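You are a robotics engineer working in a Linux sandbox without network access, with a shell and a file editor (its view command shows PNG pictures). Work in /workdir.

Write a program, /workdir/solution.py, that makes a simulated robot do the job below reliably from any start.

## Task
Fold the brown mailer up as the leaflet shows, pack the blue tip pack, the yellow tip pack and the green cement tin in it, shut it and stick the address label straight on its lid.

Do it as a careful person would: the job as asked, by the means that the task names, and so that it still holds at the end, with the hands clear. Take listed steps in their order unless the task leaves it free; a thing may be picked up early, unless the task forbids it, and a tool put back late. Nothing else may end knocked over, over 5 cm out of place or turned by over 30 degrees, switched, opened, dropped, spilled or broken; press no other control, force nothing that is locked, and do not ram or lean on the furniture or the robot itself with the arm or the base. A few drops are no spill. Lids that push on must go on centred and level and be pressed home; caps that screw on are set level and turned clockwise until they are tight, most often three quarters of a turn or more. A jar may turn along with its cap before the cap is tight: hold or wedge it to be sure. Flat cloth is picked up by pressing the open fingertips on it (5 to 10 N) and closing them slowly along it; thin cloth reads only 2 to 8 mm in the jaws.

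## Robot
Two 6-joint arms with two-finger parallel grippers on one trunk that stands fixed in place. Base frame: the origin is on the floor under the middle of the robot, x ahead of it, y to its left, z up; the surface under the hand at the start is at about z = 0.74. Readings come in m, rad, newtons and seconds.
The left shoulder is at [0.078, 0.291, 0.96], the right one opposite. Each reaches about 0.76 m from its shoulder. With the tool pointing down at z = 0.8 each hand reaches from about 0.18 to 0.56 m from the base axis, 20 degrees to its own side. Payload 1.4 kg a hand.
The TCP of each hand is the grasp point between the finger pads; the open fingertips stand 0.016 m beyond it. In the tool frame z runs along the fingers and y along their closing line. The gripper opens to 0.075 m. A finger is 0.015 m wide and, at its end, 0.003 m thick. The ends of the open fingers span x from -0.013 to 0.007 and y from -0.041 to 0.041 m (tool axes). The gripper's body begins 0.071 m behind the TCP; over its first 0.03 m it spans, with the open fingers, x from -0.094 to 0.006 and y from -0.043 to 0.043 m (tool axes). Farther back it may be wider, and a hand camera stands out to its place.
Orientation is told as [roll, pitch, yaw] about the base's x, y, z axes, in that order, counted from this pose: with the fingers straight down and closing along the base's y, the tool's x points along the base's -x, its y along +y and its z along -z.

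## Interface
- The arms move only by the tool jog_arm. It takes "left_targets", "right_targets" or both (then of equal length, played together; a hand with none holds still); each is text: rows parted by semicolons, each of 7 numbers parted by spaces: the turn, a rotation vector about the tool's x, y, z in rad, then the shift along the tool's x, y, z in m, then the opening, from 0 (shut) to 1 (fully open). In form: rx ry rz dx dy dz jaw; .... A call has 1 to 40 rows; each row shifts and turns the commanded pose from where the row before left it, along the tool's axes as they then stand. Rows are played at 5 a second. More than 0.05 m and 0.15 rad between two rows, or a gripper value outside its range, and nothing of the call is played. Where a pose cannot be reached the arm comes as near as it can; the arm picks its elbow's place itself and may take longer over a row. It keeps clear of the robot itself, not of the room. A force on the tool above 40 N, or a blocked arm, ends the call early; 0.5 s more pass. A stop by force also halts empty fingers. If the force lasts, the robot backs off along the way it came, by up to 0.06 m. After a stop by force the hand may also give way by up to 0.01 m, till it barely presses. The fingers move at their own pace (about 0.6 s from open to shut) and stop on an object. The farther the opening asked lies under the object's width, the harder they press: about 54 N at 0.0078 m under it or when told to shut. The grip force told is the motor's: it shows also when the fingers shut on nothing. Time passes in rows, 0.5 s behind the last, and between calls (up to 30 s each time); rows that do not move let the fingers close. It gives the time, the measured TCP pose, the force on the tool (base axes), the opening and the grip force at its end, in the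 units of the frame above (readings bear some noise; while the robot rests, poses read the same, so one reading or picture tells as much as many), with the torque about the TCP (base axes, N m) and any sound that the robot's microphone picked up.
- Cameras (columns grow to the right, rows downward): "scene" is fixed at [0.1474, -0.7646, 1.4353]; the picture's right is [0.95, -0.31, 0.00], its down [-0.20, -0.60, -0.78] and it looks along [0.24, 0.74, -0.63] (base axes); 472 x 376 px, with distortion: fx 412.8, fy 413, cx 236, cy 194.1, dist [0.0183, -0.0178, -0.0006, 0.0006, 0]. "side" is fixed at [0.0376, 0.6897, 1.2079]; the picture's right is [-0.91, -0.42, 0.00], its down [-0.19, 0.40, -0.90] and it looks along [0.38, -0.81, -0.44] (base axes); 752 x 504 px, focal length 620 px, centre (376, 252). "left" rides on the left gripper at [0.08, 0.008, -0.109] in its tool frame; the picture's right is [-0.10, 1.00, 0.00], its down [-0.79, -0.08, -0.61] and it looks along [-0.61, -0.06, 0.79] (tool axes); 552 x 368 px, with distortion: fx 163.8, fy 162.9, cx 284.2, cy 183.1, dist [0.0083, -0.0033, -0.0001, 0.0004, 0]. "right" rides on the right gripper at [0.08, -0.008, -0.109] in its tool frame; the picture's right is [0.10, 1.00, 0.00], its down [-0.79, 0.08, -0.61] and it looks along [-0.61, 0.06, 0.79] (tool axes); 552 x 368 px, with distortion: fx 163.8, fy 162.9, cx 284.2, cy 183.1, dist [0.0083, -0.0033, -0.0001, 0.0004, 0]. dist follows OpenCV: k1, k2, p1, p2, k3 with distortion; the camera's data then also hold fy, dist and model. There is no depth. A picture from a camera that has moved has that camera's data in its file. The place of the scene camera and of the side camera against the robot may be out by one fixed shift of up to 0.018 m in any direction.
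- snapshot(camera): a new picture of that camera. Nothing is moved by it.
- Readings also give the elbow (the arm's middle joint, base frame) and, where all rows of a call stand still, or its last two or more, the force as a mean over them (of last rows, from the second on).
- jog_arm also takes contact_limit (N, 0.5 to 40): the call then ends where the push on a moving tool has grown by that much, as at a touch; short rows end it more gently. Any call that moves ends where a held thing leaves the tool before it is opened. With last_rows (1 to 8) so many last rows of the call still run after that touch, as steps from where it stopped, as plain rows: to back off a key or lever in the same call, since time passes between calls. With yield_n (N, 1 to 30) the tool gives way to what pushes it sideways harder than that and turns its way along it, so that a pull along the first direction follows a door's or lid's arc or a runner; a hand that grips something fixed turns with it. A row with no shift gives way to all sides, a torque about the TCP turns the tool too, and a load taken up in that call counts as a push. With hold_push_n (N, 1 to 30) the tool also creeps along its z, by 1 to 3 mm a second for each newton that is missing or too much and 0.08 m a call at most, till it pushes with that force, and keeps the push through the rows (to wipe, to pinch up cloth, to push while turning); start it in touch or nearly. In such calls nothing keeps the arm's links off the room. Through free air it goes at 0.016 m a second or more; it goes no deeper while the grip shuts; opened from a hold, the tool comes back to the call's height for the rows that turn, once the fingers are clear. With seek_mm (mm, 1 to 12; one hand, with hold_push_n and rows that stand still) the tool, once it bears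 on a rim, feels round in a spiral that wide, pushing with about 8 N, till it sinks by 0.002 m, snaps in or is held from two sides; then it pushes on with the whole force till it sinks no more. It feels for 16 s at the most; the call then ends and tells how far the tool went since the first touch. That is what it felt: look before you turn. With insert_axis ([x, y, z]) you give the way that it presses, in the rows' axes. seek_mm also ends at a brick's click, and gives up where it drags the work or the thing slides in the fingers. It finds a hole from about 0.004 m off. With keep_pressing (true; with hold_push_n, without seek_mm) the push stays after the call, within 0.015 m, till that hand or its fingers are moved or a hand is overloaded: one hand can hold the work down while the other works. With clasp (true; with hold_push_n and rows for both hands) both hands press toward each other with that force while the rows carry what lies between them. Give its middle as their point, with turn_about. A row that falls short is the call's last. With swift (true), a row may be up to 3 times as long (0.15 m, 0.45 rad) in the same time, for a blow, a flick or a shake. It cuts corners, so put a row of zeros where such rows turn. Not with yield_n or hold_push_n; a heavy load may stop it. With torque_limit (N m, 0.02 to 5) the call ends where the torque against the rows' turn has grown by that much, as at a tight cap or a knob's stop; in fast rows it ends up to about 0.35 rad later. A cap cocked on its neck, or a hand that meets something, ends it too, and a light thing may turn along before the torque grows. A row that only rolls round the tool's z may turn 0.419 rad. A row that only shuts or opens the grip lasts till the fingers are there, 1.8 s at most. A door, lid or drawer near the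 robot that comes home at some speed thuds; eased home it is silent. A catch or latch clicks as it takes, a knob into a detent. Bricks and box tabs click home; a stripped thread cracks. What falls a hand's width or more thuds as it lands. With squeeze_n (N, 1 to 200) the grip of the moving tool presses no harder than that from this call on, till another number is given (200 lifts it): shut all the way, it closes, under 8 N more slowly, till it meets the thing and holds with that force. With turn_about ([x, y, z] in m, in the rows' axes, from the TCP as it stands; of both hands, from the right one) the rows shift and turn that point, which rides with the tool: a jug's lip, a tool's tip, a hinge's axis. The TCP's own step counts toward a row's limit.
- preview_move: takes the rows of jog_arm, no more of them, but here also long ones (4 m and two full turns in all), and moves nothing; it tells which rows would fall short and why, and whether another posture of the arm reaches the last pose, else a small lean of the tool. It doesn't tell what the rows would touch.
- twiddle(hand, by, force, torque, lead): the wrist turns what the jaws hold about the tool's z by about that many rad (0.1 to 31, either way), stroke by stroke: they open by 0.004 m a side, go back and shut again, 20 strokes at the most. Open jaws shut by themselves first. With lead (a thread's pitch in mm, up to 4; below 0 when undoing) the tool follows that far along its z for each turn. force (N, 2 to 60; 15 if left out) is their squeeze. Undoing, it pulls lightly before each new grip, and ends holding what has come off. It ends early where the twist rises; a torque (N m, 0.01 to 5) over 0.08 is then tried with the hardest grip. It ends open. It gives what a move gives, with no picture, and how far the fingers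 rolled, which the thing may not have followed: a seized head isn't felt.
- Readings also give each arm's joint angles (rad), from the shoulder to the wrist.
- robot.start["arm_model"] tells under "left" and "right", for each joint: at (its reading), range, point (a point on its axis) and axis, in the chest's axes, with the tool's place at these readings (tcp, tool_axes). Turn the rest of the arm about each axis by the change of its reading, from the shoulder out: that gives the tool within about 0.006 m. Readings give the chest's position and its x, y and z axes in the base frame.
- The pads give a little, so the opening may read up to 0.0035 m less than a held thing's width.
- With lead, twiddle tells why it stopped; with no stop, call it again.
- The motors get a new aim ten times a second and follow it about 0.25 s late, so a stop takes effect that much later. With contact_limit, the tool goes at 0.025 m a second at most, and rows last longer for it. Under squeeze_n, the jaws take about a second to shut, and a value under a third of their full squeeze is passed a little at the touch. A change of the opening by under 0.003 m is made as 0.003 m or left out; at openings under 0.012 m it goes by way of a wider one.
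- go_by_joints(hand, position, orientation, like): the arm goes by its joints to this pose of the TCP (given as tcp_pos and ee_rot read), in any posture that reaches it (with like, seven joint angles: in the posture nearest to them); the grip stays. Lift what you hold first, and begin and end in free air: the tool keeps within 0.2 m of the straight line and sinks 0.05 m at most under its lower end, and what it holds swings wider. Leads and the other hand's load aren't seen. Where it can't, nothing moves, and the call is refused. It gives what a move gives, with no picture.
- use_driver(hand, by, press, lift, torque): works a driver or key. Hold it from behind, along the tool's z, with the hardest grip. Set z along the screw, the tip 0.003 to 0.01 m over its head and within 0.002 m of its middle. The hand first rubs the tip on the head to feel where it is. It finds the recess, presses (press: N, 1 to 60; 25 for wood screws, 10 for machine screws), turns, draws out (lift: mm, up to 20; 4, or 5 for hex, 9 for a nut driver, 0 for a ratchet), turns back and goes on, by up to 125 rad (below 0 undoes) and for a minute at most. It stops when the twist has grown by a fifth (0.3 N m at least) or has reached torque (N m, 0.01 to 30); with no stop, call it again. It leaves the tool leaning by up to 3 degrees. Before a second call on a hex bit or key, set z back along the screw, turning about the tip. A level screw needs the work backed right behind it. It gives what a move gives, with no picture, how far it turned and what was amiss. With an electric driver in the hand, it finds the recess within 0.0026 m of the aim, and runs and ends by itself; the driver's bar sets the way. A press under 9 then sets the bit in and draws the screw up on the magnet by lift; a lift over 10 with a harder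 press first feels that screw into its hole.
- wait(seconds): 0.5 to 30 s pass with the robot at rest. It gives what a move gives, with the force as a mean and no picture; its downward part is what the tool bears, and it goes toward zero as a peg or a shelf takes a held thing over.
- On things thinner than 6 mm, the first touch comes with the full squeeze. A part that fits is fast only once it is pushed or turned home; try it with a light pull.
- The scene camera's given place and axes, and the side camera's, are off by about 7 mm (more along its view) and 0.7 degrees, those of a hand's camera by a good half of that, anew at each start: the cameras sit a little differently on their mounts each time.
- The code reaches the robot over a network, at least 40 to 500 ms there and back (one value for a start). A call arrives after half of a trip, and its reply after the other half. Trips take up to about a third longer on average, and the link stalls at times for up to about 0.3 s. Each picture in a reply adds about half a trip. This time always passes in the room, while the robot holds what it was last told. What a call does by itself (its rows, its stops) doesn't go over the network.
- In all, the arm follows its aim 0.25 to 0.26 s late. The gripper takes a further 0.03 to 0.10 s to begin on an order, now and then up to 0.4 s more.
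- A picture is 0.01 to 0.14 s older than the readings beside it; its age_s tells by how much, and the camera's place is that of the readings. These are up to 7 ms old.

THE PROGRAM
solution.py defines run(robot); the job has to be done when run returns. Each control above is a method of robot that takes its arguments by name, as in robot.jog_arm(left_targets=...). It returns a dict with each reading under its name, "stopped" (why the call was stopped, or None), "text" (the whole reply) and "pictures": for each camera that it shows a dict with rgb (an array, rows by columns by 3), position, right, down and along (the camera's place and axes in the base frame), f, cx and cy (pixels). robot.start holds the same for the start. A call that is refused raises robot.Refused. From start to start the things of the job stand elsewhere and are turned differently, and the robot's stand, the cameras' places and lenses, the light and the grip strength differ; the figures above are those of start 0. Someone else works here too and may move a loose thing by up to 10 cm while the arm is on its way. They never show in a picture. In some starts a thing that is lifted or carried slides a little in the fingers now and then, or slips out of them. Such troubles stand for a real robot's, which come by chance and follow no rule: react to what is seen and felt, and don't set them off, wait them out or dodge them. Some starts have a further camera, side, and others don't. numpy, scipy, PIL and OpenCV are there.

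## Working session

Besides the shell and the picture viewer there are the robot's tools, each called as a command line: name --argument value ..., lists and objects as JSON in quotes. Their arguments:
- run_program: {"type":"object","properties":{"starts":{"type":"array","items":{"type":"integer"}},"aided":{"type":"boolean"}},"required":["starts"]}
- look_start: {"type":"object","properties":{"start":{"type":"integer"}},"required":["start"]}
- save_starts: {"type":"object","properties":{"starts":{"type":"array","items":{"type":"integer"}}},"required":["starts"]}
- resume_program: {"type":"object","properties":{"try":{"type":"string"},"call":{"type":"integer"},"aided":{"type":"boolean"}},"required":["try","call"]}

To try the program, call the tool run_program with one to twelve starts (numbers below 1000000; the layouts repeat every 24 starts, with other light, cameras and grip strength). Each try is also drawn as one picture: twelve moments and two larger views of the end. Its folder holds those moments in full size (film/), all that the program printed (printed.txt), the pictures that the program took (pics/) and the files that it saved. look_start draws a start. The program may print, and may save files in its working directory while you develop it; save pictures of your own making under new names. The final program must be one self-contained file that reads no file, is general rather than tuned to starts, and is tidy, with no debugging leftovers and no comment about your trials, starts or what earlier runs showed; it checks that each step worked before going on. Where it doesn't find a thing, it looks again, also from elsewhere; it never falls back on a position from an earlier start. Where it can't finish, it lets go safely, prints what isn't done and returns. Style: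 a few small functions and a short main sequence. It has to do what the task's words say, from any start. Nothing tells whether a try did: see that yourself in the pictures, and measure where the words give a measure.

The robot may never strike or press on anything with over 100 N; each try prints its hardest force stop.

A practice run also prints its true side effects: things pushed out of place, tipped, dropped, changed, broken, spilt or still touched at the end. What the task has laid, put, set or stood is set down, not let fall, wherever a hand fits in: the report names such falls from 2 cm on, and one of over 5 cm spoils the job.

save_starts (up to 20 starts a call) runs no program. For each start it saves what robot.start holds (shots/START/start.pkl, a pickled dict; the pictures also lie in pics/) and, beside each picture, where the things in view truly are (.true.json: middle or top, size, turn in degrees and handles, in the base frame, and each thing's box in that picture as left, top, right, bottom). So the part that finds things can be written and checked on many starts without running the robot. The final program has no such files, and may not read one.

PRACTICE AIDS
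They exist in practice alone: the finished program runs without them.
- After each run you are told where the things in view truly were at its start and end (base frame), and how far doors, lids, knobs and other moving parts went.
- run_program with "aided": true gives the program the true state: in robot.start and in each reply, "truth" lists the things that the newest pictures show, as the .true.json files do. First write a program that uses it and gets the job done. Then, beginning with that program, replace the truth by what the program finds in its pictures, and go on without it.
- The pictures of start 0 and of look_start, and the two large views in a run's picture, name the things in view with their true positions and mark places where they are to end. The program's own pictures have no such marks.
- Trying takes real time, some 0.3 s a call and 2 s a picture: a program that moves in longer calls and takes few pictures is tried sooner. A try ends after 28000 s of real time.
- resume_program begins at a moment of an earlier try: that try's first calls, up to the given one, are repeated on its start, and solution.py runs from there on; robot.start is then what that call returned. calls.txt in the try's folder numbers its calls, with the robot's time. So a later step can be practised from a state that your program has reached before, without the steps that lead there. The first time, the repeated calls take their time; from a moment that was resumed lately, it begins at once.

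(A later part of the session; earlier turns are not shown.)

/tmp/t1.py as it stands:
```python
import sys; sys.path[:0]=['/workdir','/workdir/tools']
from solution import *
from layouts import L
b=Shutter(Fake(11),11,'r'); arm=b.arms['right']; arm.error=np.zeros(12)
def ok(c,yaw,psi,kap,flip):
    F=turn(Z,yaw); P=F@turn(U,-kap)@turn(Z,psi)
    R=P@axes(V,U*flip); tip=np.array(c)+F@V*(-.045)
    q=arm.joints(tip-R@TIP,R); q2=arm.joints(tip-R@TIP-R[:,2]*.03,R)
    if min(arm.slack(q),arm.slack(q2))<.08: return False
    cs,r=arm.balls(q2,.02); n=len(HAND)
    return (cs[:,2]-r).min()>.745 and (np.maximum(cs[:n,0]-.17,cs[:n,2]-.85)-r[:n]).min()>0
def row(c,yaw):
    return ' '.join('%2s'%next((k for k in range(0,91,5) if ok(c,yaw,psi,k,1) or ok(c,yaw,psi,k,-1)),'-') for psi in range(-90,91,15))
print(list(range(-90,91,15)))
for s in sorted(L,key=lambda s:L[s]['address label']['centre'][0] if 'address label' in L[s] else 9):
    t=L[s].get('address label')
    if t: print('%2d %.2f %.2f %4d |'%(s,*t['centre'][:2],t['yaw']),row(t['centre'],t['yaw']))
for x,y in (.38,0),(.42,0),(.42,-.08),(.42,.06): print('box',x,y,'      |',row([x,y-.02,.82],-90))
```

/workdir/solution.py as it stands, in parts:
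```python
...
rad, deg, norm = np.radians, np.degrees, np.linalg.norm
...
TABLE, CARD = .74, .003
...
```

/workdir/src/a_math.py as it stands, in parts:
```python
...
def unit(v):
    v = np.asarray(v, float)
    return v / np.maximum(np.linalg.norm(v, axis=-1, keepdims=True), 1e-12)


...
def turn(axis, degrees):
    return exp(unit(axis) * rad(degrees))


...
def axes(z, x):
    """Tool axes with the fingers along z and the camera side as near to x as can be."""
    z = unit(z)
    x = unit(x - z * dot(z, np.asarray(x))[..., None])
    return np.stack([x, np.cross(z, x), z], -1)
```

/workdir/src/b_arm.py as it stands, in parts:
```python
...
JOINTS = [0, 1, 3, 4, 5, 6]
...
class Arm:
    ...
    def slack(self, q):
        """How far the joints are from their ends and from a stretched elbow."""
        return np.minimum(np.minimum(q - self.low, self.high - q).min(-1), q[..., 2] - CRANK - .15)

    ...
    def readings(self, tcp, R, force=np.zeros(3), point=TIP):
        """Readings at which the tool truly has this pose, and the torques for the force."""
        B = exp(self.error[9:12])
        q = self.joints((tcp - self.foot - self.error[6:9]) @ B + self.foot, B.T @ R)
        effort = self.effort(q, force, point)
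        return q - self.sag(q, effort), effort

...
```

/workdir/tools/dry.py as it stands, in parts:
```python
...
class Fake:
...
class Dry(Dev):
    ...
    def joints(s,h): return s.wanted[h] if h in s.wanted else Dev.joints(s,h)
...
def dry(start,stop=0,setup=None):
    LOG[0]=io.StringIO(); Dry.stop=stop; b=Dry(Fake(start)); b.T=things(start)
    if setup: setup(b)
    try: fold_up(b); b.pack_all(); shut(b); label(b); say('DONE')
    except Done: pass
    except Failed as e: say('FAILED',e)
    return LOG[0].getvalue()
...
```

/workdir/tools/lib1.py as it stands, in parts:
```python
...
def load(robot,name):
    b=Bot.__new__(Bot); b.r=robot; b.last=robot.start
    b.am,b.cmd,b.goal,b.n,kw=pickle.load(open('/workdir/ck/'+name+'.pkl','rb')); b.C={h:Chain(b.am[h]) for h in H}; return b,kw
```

```bash
cd /workdir && cat src/h_fold.py src/i_pack.py
```

```text
# ---------------------------------------------------------------- folding

ON_BASE = [(abs(u) * 2, (u, v)) for u, v in product((-.06, -.03, 0, .03, .06), (-.02, .01, .04))]
ON_BACK = [(abs(u) * 2, (u, .1)) for u in (-.06, -.04, -.02, 0, .02, .04, .06)]
NEAR_FRONT = [(abs(u + .03) * 2, (u, v)) for u, v in product((-.07, -.05, -.03), (-.035, -.015))]
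NEAR_BACK = [(abs(u) * 2 + (v < .06) * .05, (u, v)) for u, v in product((-.07, -.05, -.03, 0, .03, .05, .07), (.035, .09))]
MIDDLE = [(abs(u) * 2 + abs(v) * 3, (u, v)) for u, v in product((-.06, -.03, 0, .03, .06), (0, .02))]


def pad_on(name, angles, along, flip, tilt, angle, lean, depth=0., jaw=.03):
    """The pad of the rear finger behind a flap's free edge, its tip reaching by depth past that edge."""
    hinge, axis, way, up = crease(name, angles, 0)
    out, face = crease(name, angles, angle)[2:]
    leaning = turn(-axis, lean)
    R = leaning @ turn(way, tilt) @ axes(-up, axis * flip)
    corner = TIP - .006 * U * np.sign(np.round(R[:, 0] @ leaning @ up, 3))
    down = -leaning @ up if face @ leaning @ up > 0 else -out
    edge = hinge + axis * along + out * PANELS[name].reach() - face * CARD / 2
    return Aim(edge + depth * down, R, jaw, point=corner, finger=np.sign(R[:, 1] @ way))


def pads_along(name, angles, alongs, fuss=1):
    """Places along a flap's edge and turns of the hand, with their costs."""
    return [(cost + fuss * abs(tilt) / 300, partial(pad_on, name, dict(angles), along, flip, tilt))
            for (cost, along), flip, tilt in product(alongs, (1, -1), (0, -12, 12, -24, 24, -36, 36))]


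def sweeping(pad, angle):
    """A pad on the back of a flap that stands at this angle."""
    aim = pad(angle, np.interp(angle, [15, 60, 120, 165], [25, 20, 5, 3]), .013)
    return aim.by(Z * max(.002 - aim.p[2], 0))


def pinch_on(name, point, inward, flip, slant, angles):
    """Shut fingertips at a point of a panel, given on the flat blank; they point inward, turned by slant."""
    R, t = fold(angles)[name]
    return Aim(R @ [*point, CARD / 2] + t, R @ turn(Z, slant) @ axes(inward, np.cross(Z, inward) * flip))


def swung(grip, angle, weight=6):
    """A grip on a back ear, given for the upright wall, with the wall at this angle; it presses the base down."""
    aim = grip.turned(PANELS['back'].hinge, U, angle - 90)
    moment = np.interp(angle, [0, 15, 35], [0, .36, .22])
    under = np.array([aim.p[0], PANELS['back'].hinge[1] - moment / weight, aim.p[2]])
    return aim.on(aim.R.T @ (under - aim.tcp)).but(force=-weight * Z)


class Folder(Placer):
    def pry(self, hand, name, alongs, spots, angle):
        """Lifts a flap off the table by the friction of a pad on its edge, until its crease takes a set."""
        def at(pad, a):
            way, face = crease(name, flat, a)[2:]
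            return pad(a, 5 - .3 * a, jaw=.045).but(force=(-way + .3 * face * min(1, a / 14)) * push)
        flat, push = {}, 6.5
        pads, out = pads_along(name, flat, alongs, 6), crease(name, flat, 0)[2]
        pad = pads[self.team(hand, [(cost, [at(pad, 0), at(pad, angle)]) for cost, pad in pads],
                             [{name: 0}, {name: angle}], flap(name), spots, 4 * out)][1]
        start = pad(0, 5, jaw=.045)
        self.approach(hand, start.by(out * .01 + Z * .03))
        self.move(**{hand: [start.by(out * .006 + Z * .004), start.by(out * .005, force=-3 * Z)]}, step=.01, push=1.5)
        floor = Z * self.felt(hand).p[2]
        self.trace('floor', hand)
        ramp = (.004, 1, 1.5), (.002, 2, 1), (0, 3, 1), (0, 3, 10), (0, push, 10)
        self.move(**{hand: [start.by(floor + out * d, force=-inward * out - down * Z) for d, inward, down in ramp]}, push=1.5, brace=True)
        self.trace('seated', hand)
        self.move(**{hand: [at(pad, a).by(floor) for a in steps(0, angle, 3)]}, step=.006, push=1.5, brace=True)
        self.trace('pried', hand)
        end = self.aim(hand).but(force=NONE)
        self.move(**{hand: [end.by(out * .008), end.by(out * .03 + Z * .015)]}, brace=True)
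        self.check(flap(name)[-1], .55 * (angle - 11), 9)

    def get_behind(self, hand, at, start, out):
        behind = at(start).by(out * .02)
        self.approach(hand, behind.by(Z * .04))
        self.move(**{hand: [behind, at(start)]}, step=.01)

    def overbend(self, hand, name, alongs, spots, angle):
        """Pushes a flap that stands off the table over onto its neighbour, and lets it come back upright."""
        start, out = self.angles[name], crease(name, self.angles, 0)[2]
        pads, marks = pads_along(name, self.angles, alongs), np.linspace(start, angle, 6)
        at = partial(sweeping, pads[self.team(hand, [(cost, [sweeping(pad, a) for a in marks]) for cost, pad in pads],
                                              [{name: a} for a in marks], flap(name), spots, 3 * out)][1])
        self.get_behind(hand, at, start, out)
        self.follow(hand, at, steps(start, angle, 14), 14)
        self.trace('over', hand)
        self.move(**{hand: [at(a) for a in steps(angle, angle * .44, 10)]}, brace=True)
        self.move(**{hand: at(angle * .44).by(out * .005 + Z * .04)})
        self.check(name, angle * .51, angle * .4)

    def start_front(self):
        """Gets a fingertip under the raised right front ear, lifts the front wall by the ear's root and sets the ear flat again."""
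        def at(pad, a):
            out, face = crease('front', {}, a)[2:]
            return pad(a, np.interp(a, [20, 85], [28, 8]), .008).but(
                force=-out * np.interp(a, [40, 85], [3, 0]) + face * np.interp(a, [0, 14, 40], [0, 4, 2.5]))

        def pinched(pad, a):
            hinge, axis = crease(ear, {'front': 85})[:2]
            return pad(85, 5, .015, CARD).on(TIP).by(.011 * U, jaw=0).turned(hinge, axis, a)
        ear, start, pads = 'right front ear', self.angles['front'], pads_along('front', {}, [(0, -.104)], 20)
        options = [(cost, [at(pad, 5), at(pad, 50), pinched(pad, -30)]) for cost, pad in pads]
        pad = pads[self.team('right', options, [{}, {'front': 50}, {'front': 85}], ['front', ear], NEAR_FRONT, -3 * V)][1]
        if start > 9:
            self.get_behind('right', lambda a: at(pad, a).but(force=NONE), start, -V)
        else:
            entry = pad(0, 30).by([.022, .002, .003])
            self.approach('right', entry.by(-V * .01 + Z * .03))
            self.move(right=entry.by(-V * .006), step=.01)
            entry = entry.by(V * .005 + Z * (entry.p[2] - self.felt('right').p[2]))
            self.move(right=[entry.but(force=2 * V), entry.by(-.021 * U, force=[-3, 3, 1])], step=.005, push=1, brace=True)
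            self.trace('wedged', 'right')
        self.follow('right', partial(at, pad), [max(start, 5)] + [a for a in (12, 22, 35, 50, 67, 85) if a > start + 3])
        self.move(right=[pinched(pad, 0).but(jaw=.02), pinched(pad, 0)], step=.006, squeeze=200, brace=True)
        self.grasped('right')
        eased = pinched(pad, -10)
        self.move(right=[eased, pinched(pad, -30), eased, eased.but(jaw=.04), eased.by(Z * .035, jaw=.04)])
        self.angles[ear] = 0
        self.check('front', 45, 15)

    def stand_front(self):
        ear = 'right front ear'
        self.settle()
        if self.angles['front'] < 9 and self.angles[ear] < 9:
            self.pry('right', ear, [(0, -.012), (.05, 0)], NEAR_FRONT, 42)
        if self.angles['front'] < 9 or self.angles[ear] > 9:
            self.start_front()
        if self.angles['front'] < 60:
            self.overbend('right', 'front', [(abs(u) * 2, u) for u in (-.07, -.05, -.03, .03, .05, .07)], ON_BASE, 148)

    def turn_front_ear(self, hand):
        """Pinches an ear of the standing front wall and turns it in, far past square, so that it stays in."""
        def at(flip, slant, a):
            return pinch_on(ear, (SIDES[hand] * .128, -.111), V, flip, slant, {'front': self.angles['front'] + 5, ear: a})
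        ear = hand + ' front ear'
        self.settle()
        start, ways = max(self.angles[ear], 10), list(product((1, -1), range(-30, 31, 10)))
        marks = np.linspace(start, 157, 5)
        options = [(abs(slant) / 200, [at(flip, slant, a) for a in marks]) for flip, slant in ways]
        states = [{'front': self.angles['front'] + 5, ear: a} for a in marks]
        at = partial(at, *ways[self.team(hand, options, states, [ear, 'front'], ON_BASE + ON_BACK)])
        self.approach(hand, at(start).by(-at(start).R[:, 2] * .04, jaw=.035))
        self.move(**{hand: [at(start).but(jaw=.035), at(start)]}, step=.01, squeeze=200)
        self.grasped(hand)
        self.move(**{hand: [at(a) for a in steps(start, 157, 10)]})
        self.trace('turned', hand)
        free = at(85).but(jaw=.025)
        self.move(**{hand: [at(a) for a in steps(157, 85, 10)] + [free, free.by(-free.R[:, 2] * .04)]})
        self.check(ear, 82, 60)

    def stand_back_ear(self, hand):
        ear, alongs = hand + ' back ear', [(0, SIDES[hand] * .008)]
        self.settle()
        if self.angles[ear] < 9:
            self.pry(hand, ear, alongs, NEAR_BACK, 50)
        self.overbend(hand, ear, alongs, NEAR_BACK, 176)

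    def start_side(self, hand):
        """Raises an inner wall, pushes it upright, pinches it and lifts the outer wall by it."""
        def lifted(pad, a, upright=90):
            hinge = crease(top, {outer: a})[0]
            return pad(upright, 90 - upright, .018, CARD).on(TIP).by(hinge - PANELS[top].hinge, jaw=0)
        out, (outer, top, inner) = SIDES[hand] * U, flap(hand + ' outer')
        self.settle()
        if self.angles[outer] > 20:
            return
        if self.angles[top] + self.angles[inner] < 9:
            self.pry(hand, top, [(0, 0), (.1, .025), (.1, -.025)], MIDDLE, 55)
        start, pads = self.angles[outer] + self.angles[top] + self.angles[inner], pads_along(top, {}, [(0, 0)], 3)
        options = [(cost, [sweeping(pad, start), lifted(pad, 0), lifted(pad, 88)]) for cost, pad in pads]
        states = [{}, {top: 90, inner: 0}, {outer: 88, top: 2, inner: 0}]
        pad = pads[self.team(hand, options, states, flap(outer), MIDDLE, 3 * out)][1]
        self.get_behind(hand, partial(sweeping, pad), start, out)
        self.follow(hand, partial(sweeping, pad), steps(start, 88, 16))
        self.move(**{hand: [lifted(pad, 5).but(jaw=.015), lifted(pad, 5)]}, step=.01, squeeze=200, brace=True)
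        self.grasped(hand)
        self.follow(hand, partial(lifted, pad), steps(5, 88, 14))
        end = lifted(pad, 50, 70)
        self.move(**{hand: [lifted(pad, 70, 80), end, end.but(jaw=.05), end.by(-end.R[:, 2] * .04, jaw=.05)]}, brace=True)
        self.angles.update({top: 4, inner: 19})
        self.check(outer, 39, 20)

    def raise_back(self, hand, angle):
        """Pinches a standing back ear, takes the back wall over from the other hand and swings it up to an angle."""
        start = self.angles['back']
        grips = [Aim([SIDES[hand] * .095, .034, .036], leaning(90 - start + tilt)) for tilt in range(-15, 16, 5)]
        marks = np.linspace(start, angle, 4)
        grip = grips[self.pick(hand, [(k / 50, [swung(g, a) for a in marks]) for k, g in enumerate(grips)],
                               [{'back': a} for a in marks], [hand + ' back ear', 'back'])]
        self.pinch(hand, swung(grip, start))
        if self.goal[OTHER[hand]].force.any():
            self.let_go(OTHER[hand])
        self.move(**{hand: [swung(grip, a) for a in steps(start, angle, 4)]})
        self.trace('swung', hand)
        self.angles['back'] = angle

    def hold_walls(self):
        """The left hand draws the front wall upright with one fingertip on its ear, and sets the other tip on the back ear."""
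        def edge(wall, point, angle):
            R, t = fold({**self.angles, wall: angle})[f'left {wall} ear']
            return R @ [*point, CARD / 2] + t

        def at(flip, lean, a, share=0., weight=4):
            span = edge('back', (-.122, .1256), 88) - front(88)
            y = flip * unit(span)
            x = turn(span, -lean) @ unit(np.cross(y, -Z))
            return Aim(front(a) + share * span, np.c_[x, y, np.cross(x, y)], norm(span) - CARD, -weight * Z,
                       TIP + V * flip * norm(span) * (share - .5))
        self.look('left', 'scene', spans={'front': (55, 90)})
        front, start, ways = partial(edge, 'front', (-.139, -.1168)), self.angles['front'], list(product((1, -1), (0, 6, 12, 18)))
        options = [(lean / 100, [at(flip, lean, a) for a in (start, 88)]) for flip, lean in ways]
        roller = Aim([.09, -.034, .077], leaning(30), force=-34 * Z, point=PALM)
        at = partial(at, *ways[self.pick('left', options, [{}, {'front': 88}], ['front', 'left front ear', 'left back ear'], roller)])
        self.touch_down('left', at(start), push=2)
        self.trace('on', 'left')
        self.move(left=[at(a).but(force=V * .7 - 4 * Z) for a in steps(start, 88, 3)] + [at(88, .75, 12)], push=3)
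        self.trace('both', 'left')
        self.let_go('right')
        self.angles.update(back=88, front=88)
        self.look('right', *self.fixed, spans={'front': (60, 95), 'back': (40, 95)})
        if min(self.angles['front'], self.angles['back']) < 81:
            raise Failed('the walls are not held upright')

    def roll(self, hand):
        """Pushes a side flap up and over the ears, squeezes its inner wall against the outer one and presses it home."""
        def state(a):
            outer = min(a - bent, 90)
            top = np.interp(a - outer, [0, 90, 180], [0, 25, 70])
            return dict(zip(parts, (outer, top, a - outer - top)))

        def at(v, tilt, a):
            R, t = fold(state(a))[parts[2]]
            point = R @ [s * np.interp(a, [75, 110], [.234, .226]), v, -np.interp(a, [150, 200], [.003, 0])] + t
            lean = np.interp(a, [60, 110, 190, 245], [35, 25, 20, 0])
            hand_axes = turn(s * V, lean) @ leaning(tilt)
            jaw = (np.interp(a, [170, 195, 260], [.12, .104, .1]) - s * point[0]) / np.cos(rad(lean))
            jaw = np.interp(a, [65, 115], [0, OPEN]) if a < 180 else jaw
            return Aim(point, hand_axes, np.clip(jaw, 0, OPEN), finger=-s * np.sign(hand_axes[0, 1]))

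        def palm(v, tilt):
            return Aim([s * .095, v - .027, .077], leaning(tilt), .012, point=PALM)
        s, parts, ears = SIDES[hand], flap(hand + ' outer'), [hand + ' front ear', hand + ' back ear']
        bent = self.angles[parts[1]] + self.angles[parts[2]]
        start, ways = self.angles[parts[0]] + bent, list(product((-.014, -.007), (26, 29, 32)))
        marks = np.linspace(start, 265, 8)
        options = [(tilt / 100, [at(v, tilt, a) for a in marks] + [palm(v, tilt)]) for v, tilt in ways]
        way = ways[self.pick(hand, options, [state(a) for a in (*marks, 265)], parts + ears)]
        self.get_behind(hand, partial(at, *way), start, s * U)
        self.angles.update(state(150))
        self.follow(hand, partial(at, *way), [a for a in steps(start, 180, 17) if start < 175] + [194, 208, 222, 236, 250], 20)
        self.move(**{hand: self.aim(hand).on(TIP).but(jaw=0, force=NONE)}, squeeze=200)
        self.grasped(hand, .005, .016)
        self.latch(hand, palm(*way).by(U * (self.felt(hand).p[0] - s * .095)))
        self.locked.update(dict.fromkeys(parts + ears + ['front', 'back'], 89.6))
        self.angles.update(self.locked)

    def latch(self, hand, home):
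        """Presses a rolled wall down with the palm while the fingers squeeze it and let it go, till its tabs click."""
        light, firm, clicks = home.but(force=-10 * Z), home.but(force=-36 * Z), self.clicks
        self.move(**{hand: [self.aim(hand).but(jaw=.012), home.by(Z * .008), home.by(Z * .003), light]}, step=.005, push=5)
        for peak in 0, 40, 44, 48:
            self.move(**{hand: [light] + [light.but(jaw=0)] * 5 + [firm.but(jaw=0)] * 2}, push=5, squeeze=7)
            self.trace('press', hand)
            self.move(**{hand: [firm.but(jaw=.015)] * 3})
            if peak and self.clicks == clicks:
                self.shove(hand, peak)
            if self.clicks > clicks:
                return self.move(**{hand: home.but(force=-15 * Z, jaw=0)}, squeeze=30)
        raise Failed(f'the {hand} wall has not clicked home')

    def steady(self, hand):
        """Takes a finished side wall between the fingers and presses the mailer down by it."""
        grip = Aim([SIDES[hand] * .095, -.01, .05], leaning(29))
        self.pinch(hand, grip, high=.016)
        self.move(**{hand: grip.but(force=-13 * Z)})

    def close_right(self):
        self.settle()
        self.park('right')
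        if self.angles['back'] < 30:
            self.raise_back('left', 48)
        self.raise_back('right', 88)
        self.hold_walls()
        self.roll('right')
        self.let_go('left', self.goal['left'].jaw + .004)

    def close_left(self):
        if not self.holding('right'):
            self.steady('right')
        self.look('left', 'scene', spans={'left outer': (20, 70)})
        self.roll('left')
        self.let_go('right', back=.08)
        self.let_go('left', back=.08)


# ---------------------------------------------------------------- packing

def filling(name):
    """Spheres that fill an item, about its middle."""
    size = np.array(SIZES[name])
    return np.array([(*np.array([i, j, 0]) * (size / 2 - .009), .011) for i, j in product(np.linspace(-1, 1, 4), (-1, 0, 1))])


class Packer(Folder):
    def grips(self, name):
        """Ways to take an item off the table that fit the hand into the mailer too: the grip and its tilt."""
        centre, yaw = self.place_of(name)
        for heading, tilt in product(range(0, 360, 20) if name == TIN else (yaw - 90, yaw + 90), (22, 26, 30, 34, 38)):
            offset = np.interp(tilt, [20, 40], [-.022, .012]) * (name != TIN)
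            yield Aim(centre * [1, 1, 0] + turn(Z, heading) @ V * offset + .007 * Z, leaning(tilt, heading), OPEN), tilt

    def best_grip(self, name):
        """The index of the best of the grips, or None if there is no room for any."""
        options = [(abs(tilt - 30) / 100, [aim, aim.by(Z * .06)]) for aim, tilt in self.grips(name)]
        with suppress(Failed):
            best = self.rank('left', options, [{}], [name])[0]
            self.trace('pair', best, best)
            return best.index if best.grade > .3 else None

    def pick_up(self, name):
        """Takes an item off the table; if it is out of reach, it is slid closer first. Gives the hand's tilt."""
        self.locate(name)
        if self.best_grip(name) is None:
            self.shift(name, self.pose[0] @ [-.205, -.02, 0] + self.pose[1], True)
        choice = self.best_grip(name)
        if choice is None:
            raise Failed(f'there is no room to grip the {name}')
        self.approach('left', list(self.grips(name))[choice][0].by(Z * .05), look=False)
        yaw = self.things[name].yaw
        self.sight('left', name)
        self.things[name] = self.things[name]._replace(yaw=yaw + (self.things[name].yaw - yaw + 90) % 180 - 90)
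        (grip, tilt), width = list(self.grips(name))[choice], SIZES[name][1]
        self.move(left=[grip.by(Z * .04), grip.by(Z * .01), grip] + [grip.but(jaw=width - .012)] * 4, step=.012, squeeze=12)
        self.grasped('left', width - .005, width + .003)
        (centre, yaw), load = self.place_of(name), filling(name)
        load[:, :3] = (load[:, :3] @ turn(Z, yaw).T + centre - grip.tcp) @ grip.R
        self.arms['left'].load = load
        del self.things[name]
        return tilt

    def pack(self, name, u, floor):
        """Takes an item off the table and sets it down in the mailer."""
        if self.attempt and self.inside(name):
            return
        tilt, width = self.pick_up(name), SIZES[name][1]
        down = Aim([u, np.interp(tilt, [20, 40], [-.019, .015]), floor + .007], leaning(tilt), width - .012)
        above = down.but(p=[*down.p[:2], .105])
        self.move(left=self.aim('left').by(Z * .04))
        self.travel('left', above.but(p=[-.2, down.p[1] - .03, .105]))
        self.look('left')
        self.grasped('left', width - .005, width + .003)
        self.move(left=[above.by(-V * .012), above.but(p=[*down.p[:2], .088])], step=.03)
        self.look('left')
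        self.move(left=[down.by(Z * .006), down.but(force=-2 * Z)], step=.008)
        self.trace('down', 'left')
        self.arms['left'].load = np.zeros((0, 4))
        free = down.but(jaw=width + .007)
        self.move(left=[down, free, free, above.but(jaw=free.jaw)], step=.015)
        if not self.inside(name):
            raise Failed(f'the {name} is not in the mailer')

    def inside(self, name):
        """Looks into the mailer from above, and tells whether an item's colour shows there."""
        self.travel('left', Aim([0, .02, .13], leaning(15), OPEN))
        view, (R, t) = self.view('left'), self.pose
        mouth = np.linspace(-.085, .085, 120)[:, None, None] * U + np.linspace(-.052, .052, 74)[:, None] * V + Z * .02
        area = np.nansum(sample(view.strength(name), view.project(mouth @ R.T + t)) > .5) * 2
        self.trace('inside', name, area)
        return area > 150

    def pack_all(self):
        """Two items go side by side on the floor, the third on top of them."""
        self.park('right')
        order = sorted(ITEMS, key=lambda name: self.things[name].centre[0])
        for name, u, floor in zip(order, (.034, -.034, 0), (CARD, CARD, .021)):
            self.persist(partial(self.pack, name, u, floor))
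```

```bash
cd /workdir && cat src/j_shut.py src/k_label.py
```

```text
# ---------------------------------------------------------------- shutting

class Shutter(Packer):
    def hold_tuck(self, hand):
        """Pinches the tuck flap from the side and presses the mailer down by it. Gives the aims that turn the flap."""
        def at(slant, a):
            aim = pinch_on('tuck', (s * .057, .272), -s * U, -s, s * slant, {**self.angles, 'tuck': a})
            return aim.on(TIP - .018 * aim.R.T @ crease('tuck', self.angles, a)[2]).but(force=-9 * Z)
        s, start, slants = SIDES[hand], self.angles['tuck'], range(20, 71, 10)
        marks, beside = np.linspace(start, 84 if hand == 'right' else start, 4), s * .05 * U
        options = [(abs(slant - 45) / 300, [at(slant, start).by(beside)] + [at(slant, a) for a in marks]) for slant in slants]
        at = partial(at, slants[self.pick(hand, options, [{'tuck': a} for a in (start, *marks)], ['tuck'])])
        self.pinch(hand, at(start), way=beside)
        self.move(**{hand: at(start)})
        return at

    def bend_wing(self, hand, angle=165):
        """Sweeps a wing forward and over, so that it stays square to the lid."""
        def at(pad, a):
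            return pad(a, np.interp(a, [0, 60], [60, 38]), .015)
        name = hand + ' wing'
        start, (out, up) = self.angles[name], crease(name, self.angles, 0)[2:]
        pads, marks = pads_along(name, self.angles, [(0, SIDES[hand] * -.008)]), np.linspace(start, angle, 6)
        at = partial(at, pads[self.pick(hand, [(cost, [at(pad, a) for a in marks]) for cost, pad in pads],
                                        [{name: a} for a in marks], [name, 'lid'])][1])
        behind = at(start).by(-crease(name, self.angles)[3] * .008)
        self.approach(hand, behind.by(out * .045))
        self.move(**{hand: [behind, at(start)]}, step=.012)
        self.follow(hand, at, steps(start, angle, 22), 12)
        self.trace('over', hand)
        self.move(**{hand: [at(a) for a in steps(angle, 85, 10)] + [at(85).by(out * .008 + up * .04)]})
        self.check(name, 86, 70)

    def bend_right_wing(self):
        self.look('left', 'scene', spans={'lid': (-5, 20)})
        self.hold_tuck('left')
        self.bend_wing('right')
        self.let_go('left')

    def bend_left_wing_and_tuck(self):
        """The hand that holds the tuck flap then turns it forward, which breaks its crease in."""
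        at = self.hold_tuck('right')
        if self.angles['left wing'] < 70:
            self.bend_wing('left')
        self.move(right=[at(a) for a in (*steps(self.angles['tuck'], 84, 8), *steps(84, 45, 10))])
        self.let_go('right')
        self.check('tuck', 40, 20)

    def corner(self, lid, tuck):
        """Where the near fingertip bears on the tuck flap, the lid's front corner, and where the far tip bears on the lid."""
        crest, _, way, inside = crease('tuck', {**self.angles, 'lid': lid}, tuck)
        along, under = crease('lid', self.angles, lid)[2:]
        return crest + way * .035 - inside * CARD / 2, crest - under * CARD / 2, crest - along * .027 - under * CARD / 2

    def forked(self, u, swing, lid, tuck, play=.008):
        """The near fingertip on the tuck flap, and the far finger behind the lid."""
        near, *behind = self.corner(lid, tuck)
        R = turn(U, max(lid, 22)) @ turn(V, swing) @ axes(-Z, U * np.sign(u))
        far = np.sign(R[1, 1])
        span = ((behind - near) @ R[:, 1] * far).max() + play
        return Aim(near + u * U, R, span, -Z * np.interp(tuck, [50, 100], [0, 5]), finger=-far)

    def shut_lid(self):
        """Folds the tuck flap in between two fingers, and swings the lid down until the flap is behind the front wall."""
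        self.park('right')
        lid, tuck = self.angles['lid'], self.angles['tuck']
        leant, held = max(lid, 4), max(lid, 22)
        marks = [(lid, tuck), (leant, 90), (leant, 120), (held, 140, 0), (68, 140, 0)]
        ways = list(product((-.02, -.04), (0, -12, -24, -36)))
        options = [(abs(swing) / 200, [self.forked(u, swing, *m) for m in marks]) for u, swing in ways]
        way = ways[self.pick('left', options, [{'lid': m[0], 'tuck': m[1]} for m in marks], ['lid', 'tuck'])]
        at = partial(self.forked, *way)
        self.approach('left', at(lid, tuck).by(turn(U, lid) @ [0, .012, .02]))
        self.follow('left', partial(at, leant), steps(tuck, 120, 22))
        self.move(left=[at(max(lid, 12), 130, .004), at(held, 140, 0)], step=.01, squeeze=200)
        self.angles.update(lid=held, tuck=140)
        self.trace('sandwich', 'left')
        hinge, grip = crease('lid', self.angles)[0], self.felt('left')
        self.move(left=[grip.turned(hinge, U, a - held).but(force=-Z * np.interp(a, [26, 45], [6, 3])) for a in steps(held, 68, 6)], step=.01)
        self.trace('swung', 'left')
        self.press_lid(way[0], turn(U, -22) @ at(0, 0).R)
        self.angles.update(lid=90, tuck=89)
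        self.look('left', *self.fixed, spans={'lid': (30, 92)})
        if self.angles['lid'] < 85:
            raise Failed('the lid has not stayed shut')
        self.locked.update(dict.fromkeys(flap('lid'), 90))

    def press_lid(self, u, upright):
        """Lets the tuck flap spring against the front wall, and pushes the lid home with the far finger."""
        def at(lid, tilt, jaw, force=4):
            return Aim(self.corner(lid, 0)[2] + u * U, turn(U, tilt) @ upright, jaw, -force * Z, finger=np.sign(upright[1, 1]))

        def easing(tuck):
            near, _, far = self.corner(68, tuck)
            return at(68, deg(np.arctan2((far - near)[2], (far - near)[1])), norm(far - near) if tuck > 120 else .036)
        self.move(left=[easing(a) for a in (138, 125, 110)] + [at(68, 14, .038)], step=.01)
        self.move(left=at(68, 14, .07))
        self.move(left=[at(a, 14, .07, 5) for a in steps(68, 90, 4)], step=.004)
        self.move(left=[at(90, 14, .07, 15)] * 2, push=3)
        self.trace('closed', 'left')
        self.leave('left')


# ---------------------------------------------------------------- the label

BITE, LIP, LID, LABEL_AT = .012, .03, .076, .02


def slanting(yaw, pitch):
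    """Tool axes with one finger above the other, pointing ahead and down."""
    return turn(Z, yaw) @ turn(U, -pitch) @ axes(V, U)


def laid(pitch, slope):
    """The pinch when the label's far edge is in its place on the lid and its body slopes up from there."""
    def rise(a):
        return Z * np.sin(rad(a)) - V * np.cos(rad(a))
    length = SIZES[LABEL][1]
    far = [LABEL_AT, length / 2 - .001 - slope / 8000, LID + .0005]
    return Aim(far + (length - LIP) * rise(slope) + (LIP - BITE) * rise(pitch), slanting(0, pitch))


class Labeller(Shutter):
    def take_label(self):
        """Lifts the label's free end with the lower finger, pinches it and peels the label off."""
        def at(pitch, lift, jaw):
            centre, yaw = self.place_of(LABEL)
            R, way = slanting(yaw, pitch), turn(Z, yaw) @ V
            edge = centre - way * (SIZES[LABEL][1] / 2 - LIP + LIP * np.cos(rad(lift))) + Z * LIP * np.sin(rad(lift))
            return Aim(edge, R, jaw, point=TIP - BITE * Z, finger=-np.sign(R[2, 1]))

        def below(pitch, back=0.):
            aim = at(pitch, 0, min((.02 + BITE * np.sin(rad(pitch))) / np.cos(rad(pitch)), OPEN))
            return aim.by(-Z * .008 - back * unit(aim.R[:, 2] * [1, 1, 0]))
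        self.park(*HANDS)
        self.locate(LABEL)
        pitches = range(25, 71, 5)
        options = [(pitch / 100, [below(pitch, .025), below(pitch), at(pitch, pitch, 0)]) for pitch in pitches]
        best = self.rank('right', options, [{}], [LABEL, 'feeder'])[0]
        self.trace('pair', best, best)
        pitch = pitches[best.index]
        self.approach('right', below(pitch, .025).by(Z * .04), look=False)
        self.sight('right', LABEL)
        self.move(right=[below(pitch, .025), below(pitch)], step=.01)
        self.move(right=[at(pitch, a, below(pitch).jaw) for a in steps(0, .6 * pitch, 8)], step=.004)
        held = at(pitch, .7 * pitch, 0)
        self.move(right=[held] * 4, squeeze=20)
        self.grasped('right', .00015, .003)
        self.move(right=held.by(unit(held.R[:, 2] * [1, 1, 0]) * .024 + Z * .09), step=.008)
        self.grasped('right', .00015, .003)

    def stick_label(self):
        """Lays the label on the lid, pins it there with the other hand and draws the fingers off it."""
        self.look('left', *self.fixed)
        pitches, pins = (22, 26, 30, 35, 40, 45), self.stands('left', [(0, (LABEL_AT, .03))], height=LID)
        options = [(pitch / 100, [laid(pitch, 0), laid(pitch, 0).by(-V * .04), laid(pitch, 40)]) for pitch in pitches]
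        choice, pin = self.pair(self.rank('right', options, [{}], ['lid', 'front', 'tuck']), self.rank('left', pins, [{}], ['lid'], keep=60))
        at = partial(laid, pitches[choice])
        self.approach('right', at(40).by(Z * .03))
        self.move(right=[at(a) for a in steps(40, -1, 5)], step=.005)
        self.touch_down('left', pins[pin][1][0].but(force=-14 * Z), look=False)
        free = at(-1).on(TIP, -np.sign(at(0).R[2, 1])).but(jaw=.012)
        self.move(right=[free, free, free.by(-V * .045)], step=.004)
        self.move(right=free.by(-V * .045 + Z * .05))
        self.leave('left')

    def press_label(self):
        """Presses the label on, row by row."""
        rows = [Aim([LABEL_AT, v, LID], leaning(20, -25), .04, -7 * Z, HEEL) for v in np.linspace(.047, -.047, 8)]
        self.park('right')
        self.approach('left', rows[0].by(Z * .03))
        self.move(left=[aim for row in rows for aim in (row.by(Z * .004, force=NONE), row.but(force=NONE), row, row,
                                                        row.by(Z * .007, force=NONE))], push=4)
        self.move(left=self.aim('left').by(Z * .04))
```

```bash
cd /workdir && python3 tools/dry.py 11; cat tools/lay2.py tools/layouts.py
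```

```text
Trying again, as the left hand cannot reach.
== 1 calibrate call 0 t 0.0
  FAILED 5 the left hand cannot reach 0.05718588829040527
exec(open('/workdir/tools/load.py').read())
RIM=RIM_POINT[RIM_CUT]
def sdf(P,c,yaw,size):
    q=abs((P-[*c[:2],0])@turn(Z,yaw))[...,:2]-np.array(size[:2])/2
    return norm(np.maximum(q,0),axis=-1)+np.minimum(q.max(-1),0)
def scene(s):
    T=things(s); m=T['brown mailer']; l=T['address label']; a=rad(l['yaw']); fc=np.array(l['centre'][:2])+.026*np.array([-np.sin(a),np.cos(a)])
    return (*m['centre'][:2],m['yaw']),{n:(T[n]['centre'],T[n]['yaw'],ITEMS[n]) for n in ITEMS},(fc,l['yaw'],(.12,.118))
def gaps(p,items,feeder,pts=RIM):
    P=pts@turn(Z,p[2]).T+[*p[:2],0]
    return np.array([sdf(P,*i).min() if 'tin' not in n else norm((P-i[0])[:,:2],axis=1).min()-.028 for n,i in items.items()]+[sdf(P,*feeder).min()])
if __name__=='__main__':
  endL=np.array([(-.25,v,0) for v in np.linspace(-.02,.02,5)]); endR=endL*[-1,1,1]
  for s in range(24):
    p0,items,feeder=scene(s); x0=(RIM@turn(Z,p0[2]).T)[:,0].min()+p0[0]; best=None
    for x,y,yaw in product(np.arange(0,.07,.01),np.arange(-.14,.12,.01),(-100,-95,-90,-85,-80)):
        R=turn(Z,yaw); x+=max(.37,x0+.005-(RIM[RIM[:,0]>0]@R.T)[:,0].min()); p=x,y,yaw
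        g=gaps(p,items,feeder); l=gaps(p,items,feeder,endL)[:3].min(); r=gaps(p,items,feeder,endR)[3]
        sc=min(g[:3].min()/.012,g[3]/.03,l/.035,r/.06,1)-abs(y)*1.5-abs(yaw+90)/100-abs(x-.39)*1.5
        if best is None or sc>best[0]: best=sc,p,g,l,r
    sc,p,g,l,r=best; path=np.array([gaps(np.add(p0,np.subtract(p,p0)*k),items,feeder) for k in np.linspace(0,1,12)])
    print('%2d'%s,np.round(p0,2),'->',np.round(p,3),'%.2f'%sc,'gap',np.round(g*1e3),'ends %.0f %.0f'%(l*1e3,r*1e3),'path',np.round(path.min(0)*1e3))
import json,glob,numpy as np,cv2,sys,pickle
sys.path.insert(0,'/workdir/tools')
from fit1 import outline
L={}
for s in range(24):
    d={}
    for f in glob.glob(f'/workdir/shots/{s}/pics/*.true.json'):
        for t in json.load(open(f))['things']: d[t['name']]=t
    L[s]=d
if __name__=='__main__':
  S=230; tiles=[]
  for s in range(24):
    W,Hh=260,200; px=lambda p:np.round(np.c_[W/2-np.array(p)[:,1]*S,Hh-(np.array(p)[:,0]-.08)*S]*8).astype(np.int32)
    # rectified scene picture as background
    j=json.load(open(f'/workdir/shots/{s}/pics/000_scene.json')); im=cv2.imread(f'/workdir/shots/{s}/pics/000_scene.png')
    st=pickle.load(open(f'/workdir/shots/{s}/start.pkl','rb')); c=st['pictures']['scene']; im=np.ascontiguousarray(c['rgb'][...,::-1])
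    yy,xx=np.mgrid[:Hh,:W]; P=np.stack([(Hh-yy)/S+.08,(W/2-xx)/S,0*xx+.74],-1)-c['position']; z=P@np.array(c['along'])
    im=cv2.remap(im,(c['f']*(P@np.array(c['right']))/z+c['cx']).astype('f4'),(c['f']*(P@np.array(c['down']))/z+c['cy']).astype('f4'),cv2.INTER_LINEAR)
    for n,t in L[s].items():
        a=np.radians(t.get('yaw',0)); R=np.array([[np.cos(a),-np.sin(a)],[np.sin(a),np.cos(a)]])
        if n=='brown mailer': P=outline()
        elif 'mailer' in n: continue
        else: P=np.array([[1,1],[1,-1],[-1,-1],[-1,1]])*t['size'][:2]/2
        cv2.polylines(im,[px(P@R.T+t['centre'][:2])],True,(0,255,255) if n=='brown mailer' else (0,0,255),1,cv2.LINE_AA,3)
    cv2.polylines(im,[px([[.16,.5],[.16,-.5]])],False,(255,0,0),1,cv2.LINE_AA,3); cv2.putText(im,str(s),(3,15),0,.5,(0,255,0),1); tiles.append(im)
  cv2.imwrite('/workdir/v/layouts.png',np.vstack([np.hstack(tiles[i:i+6]) for i in range(0,24,6)]))
```

```bash
cd /workdir && cat > /tmp/a.py <<'E'
exec(open('/workdir/tools/dry.py').read().split("if __name__")[0])
b=Dry(Fake(11)); arm=b.arms['left']
def chk(x,y,z,tilt,swing=0,roll=0):
    place=np.array([x,y,z]); out=turn(Z,swing)@unit((place-arm.foot)*[1,1,0])
    R=axes(out*np.sin(rad(tilt))-Z*np.cos(rad(tilt)),-out)@turn(Z,roll)
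    q=arm.readings(place,R)[0]; cam=place+R@[.08,.008,-.109]; al=R@[-.61,-.06,.79]
    return np.round(arm.slack(q),2),q.round(2),'cam',cam.round(2),'sees',(cam+al*(TABLE-cam[2])/al[2]).round(2),round(al[2],2)
print(arm.low,arm.high)
for p in SURVEY+LOOKOUTS+[(.3,.3,.97,17)]: print(p,*chk(*p))
print(b.joints('left'))
E
python3 /tmp/a.py; cat tools/t1.py; ls runs | head -30
```

```text
[-2.58 -1.54  0.03 -1.54  0.03 -2.06] [3.02 2.06 3.05 1.54 3.11 2.06]
(0.36, 0.12, 0.9, 10, 0, 0) 0.64 [ 0.54  0.34  1.73  0.89  1.56 -0.  ] cam [0.28 0.18 0.99] sees [0.51 0.01 0.74] -0.67
(0.42, 0.02, 0.87, 35, 0, 60) 1.1 [ 0.76  0.39  1.94  0.2   1.62 -0.96] cam [0.39 0.13 0.94] sees [ 0.47 -0.2   0.74] -0.5
(0.33, 0.03, 0.88, 25, 35, -70) 0.28 [0.78 0.16 2.13 0.49 1.8  1.78] cam [ 0.24 -0.03  0.96] sees [0.49 0.14 0.74] -0.6
(0.45, 0.16, 0.88, 40, -30, 0) 1.02 [ 0.24  0.27  2.04  0.24  1.18 -0.51] cam [0.37 0.27 0.91] sees [ 0.84 -0.37  0.74] -0.21
(0.3, 0.1, 0.87, 15, -35, 90) -0.06 [ 0.74 -0.01  2.33  0.6   1.42 -2.12] cam [0.37 0.14 0.98] sees [0.2  0.05 0.74] -0.78
(0.38, -0.04, 0.87, 45, 10, -30) 1.01 [ 0.8   0.36  2.04 -0.05  1.67  0.64] cam [0.26 0.01 0.9 ] sees [ 1.12 -0.34  0.74] -0.16
(0.32, 0.2, 0.92, 25, 20, -100) 0.06 [ 0.29 -0.38  2.48  0.63  1.68  1.99] cam [0.28 0.12 1.02] sees [0.39 0.35 0.74] -0.74
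(0.36, 0.3, 0.95, 35, 0, 0) 0.81 [-0.   -0.26  2.25  0.54  1.57  0.  ] cam [0.23 0.31 0.99] sees [1.04 0.26 0.74] -0.3
(0.25, 0.25, 0.95, 0, 0, 60) 0.32 [ 0.43 -0.18  2.11  1.22  1.57 -0.88] cam [0.24 0.33 1.06] sees [0.28 0.09 0.74] -0.79
(0.45, 0.2, 0.97, 50, 20, 0) 0.97 [ 0.36 -0.02  2.09  0.25  1.91  0.31] cam [0.31 0.19 0.98] sees [6.2  0.42 0.74] -0.04
(0.3, 0.3, 0.97, 17) 0.52 [-0.   -0.22  2.06  1.01  1.57  0.  ] cam [0.19 0.31 1.05] sees [0.63 0.28 0.74] -0.58
[-0.72  0.42  1.42  1.3   1.58 -0.72]
exec(open('/workdir/tools/load.py').read())
cal=pickle.load(open('/workdir/ck/cal.pkl','rb'))
for run in ('016_start11','017_start11','016_start10','016_start20','017_start0','017_start5'):
    s=int(run[9:]); m,am,D=pickle.load(open(f'/workdir/runs/{run}/views.pkl','rb')); rb=Rb(s); w=Watcher(rb); m=things(s)['brown mailer']
    t0=time.time(); w.state[POSE]=m['centre'][0]+.008,m['centre'][1]-.008,m['yaw']+2
    vs=[w.view(h,dict(r,pictures={h:c})) for h,r,c in D]; fx=[w.view(c,rb.start) for c in w.fixed]; t1=time.time()
    for h in HANDS:
        X=np.array([v.finger_shift() for v in vs if v.name==h]); print(h,np.median(X,0)*1e3,X.std(0)*1e3,end=' ')
    t2=time.time(); w.unsettle(0,0); q=w.refine(vs+fx,(2,1.5,1,.5,.25,.1,0,0))
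    print('\n',run,q,w.count,w.state[POSE]-[*m['centre'][:2],m['yaw']],(w.state[48:50]-m['centre'][:2])*1e3,np.array([t1-t0,t2-t1,time.time()-t2]),abs(w.state[BENDS]).max())
    for h in HANDS: e=w.arms[h].error; print('  ',deg(e[:6]),deg(cal[s,h][:6]),e[12:15]*1e3,deg(e[15:]),np.array([v.jitter for v in vs if v.name==h]).std(0)*1e3)
    if run=='017_start11': mont([draw(w,v) for v in vs[:4]+fx],3)
003_start0
004_start11
005_start11
006_start11
007_start6
008_start11
009_start11
010_start11
011_start11
012_start11
013_start11
014_start11
015_start11
016_start10
016_start11
016_start20
017_start0
017_start11
017_start5
018_start11
019_start11
020_start11
021_start11
022_start11
023_start11
024_start11
025_start11
026_start11
027_start11
028_start11
```

```bash
cd /workdir && cat > /tmp/b.py <<'E'
exec(open('/workdir/tools/dry.py').read().split("if __name__")[0])
m,am,D=pickle.load(open('/workdir/runs/017_start11/views.pkl','rb'))
for h,r,c in D: print(h,np.round(r[h+'_tcp_pos'],2),np.round(np.array(r[h+'_joint angles'])[JOINTS],2),np.round(c['position'],2),np.round(c['along'],2))
E
python3 /tmp/b.py
```

```text
left [0.41 0.08 0.93] [ 0.5   0.37  1.6   0.8   1.31 -0.35] [0.35 0.18 0.99] [ 0.45 -0.77 -0.45]
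left [0.49 0.06 0.92] [ 0.52  0.93  0.69  1.33  1.47 -0.63] [0.45 0.16 1.01] [ 0.26 -0.71 -0.65]
left [ 0.49 -0.13  0.83] [0.75 1.17 0.67 0.76 1.53 0.42] [ 0.38 -0.06  0.89] [ 0.78 -0.5  -0.38]
left [ 0.52 -0.04  0.84] [0.6  0.93 1.08 0.62 1.63 0.91] [ 0.4  -0.04  0.91] [ 0.89 -0.01 -0.46]
left [ 0.51 -0.13  0.84] [0.74 1.14 0.71 0.7  1.62 0.74] [ 0.39 -0.09  0.89] [ 0.89 -0.26 -0.37]
left [0.44 0.01 0.86] [0.6  0.79 1.18 1.03 1.67 1.17] [ 0.35 -0.02  0.96] [ 0.67  0.28 -0.69]
left [ 0.36 -0.12  0.87] [ 1.    1.    0.78  1.19  1.45 -1.09] [ 0.4  -0.04  0.96] [-0.37 -0.65 -0.66]
left [0.33 0.07 0.88] [0.68 0.63 1.4  1.24 1.67 0.55] [0.26 0.08 1.  ] [ 0.56 -0.01 -0.83]
left [0.4  0.03 0.87] [0.57 0.7  1.34 1.12 1.57 1.58] [ 0.35 -0.04  0.98] [ 0.37  0.49 -0.79]
left [ 0.32 -0.06  0.82] [0.87 0.73 1.47 0.8  1.59 1.15] [ 0.23 -0.07  0.92] [ 0.68  0.04 -0.73]
left [ 0.36 -0.06  0.86] [ 0.97  0.84  1.12  1.18  1.57 -1.67] [ 0.44 -0.03  0.97] [-0.56 -0.24 -0.79]
left [0.49 0.07 0.84] [ 0.48  0.78  1.31  0.76  1.38 -0.64] [0.45 0.18 0.91] [ 0.31 -0.78 -0.54]
right [ 0.48 -0.15  0.93] [ 0.26  0.57  1.29  0.99  1.32 -0.14] [ 0.39 -0.22  1.01] [ 0.66  0.53 -0.53]
right [0.35 0.1  0.93] [0.8  0.74 1.07 1.   1.25 0.45] [0.28 0.02 1.01] [ 0.53  0.62 -0.58]
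right [ 0.37 -0.06  0.85] [0.7  0.32 2.04 0.3  1.77 0.44] [ 0.25 -0.09  0.9 ] [ 0.88  0.28 -0.39]
right [0.38 0.11 0.84] [ 0.93  0.82  1.23  0.89  1.41 -1.78] [0.46 0.05 0.94] [-0.59  0.39 -0.71]
right [ 0.33 -0.1   0.84] [ 0.7   0.35  1.98  0.85  1.48 -2.05] [ 0.42 -0.13  0.94] [-0.66  0.21 -0.73]
right [0.37 0.01 0.86] [ 0.86  0.67  1.43  0.93  1.56 -1.18] [ 0.41 -0.07  0.96] [-0.28  0.59 -0.76]
right [ 0.46 -0.14  0.81] [0.28 0.82 1.36 0.99 1.56 1.15] [ 0.4  -0.09  0.92] [ 0.42 -0.42 -0.8 ]
right [0.43 0.06 0.84] [0.77 0.81 1.26 0.74 1.78 1.1 ] [0.31 0.08 0.91] [ 0.84 -0.11 -0.53]
right [0.4  0.09 0.8 ] [ 0.9   0.92  1.23  0.61  1.66 -0.16] [ 0.34 -0.    0.88] [ 0.47  0.72 -0.52]
right [ 0.51 -0.09  0.84] [0.48 0.76 1.36 0.64 1.87 0.58] [ 0.39 -0.08  0.9 ] [ 0.9  -0.1  -0.42]
right [ 0.41 -0.05  0.84] [ 0.7   0.45  1.86  0.45  1.55 -1.07] [ 0.41 -0.15  0.93] [ 0.01  0.77 -0.64]
right [ 0.39 -0.01  0.85] [ 0.76  0.55  1.66  0.56  1.56 -0.36] [ 0.34 -0.11  0.93] [ 0.39  0.75 -0.53]
```

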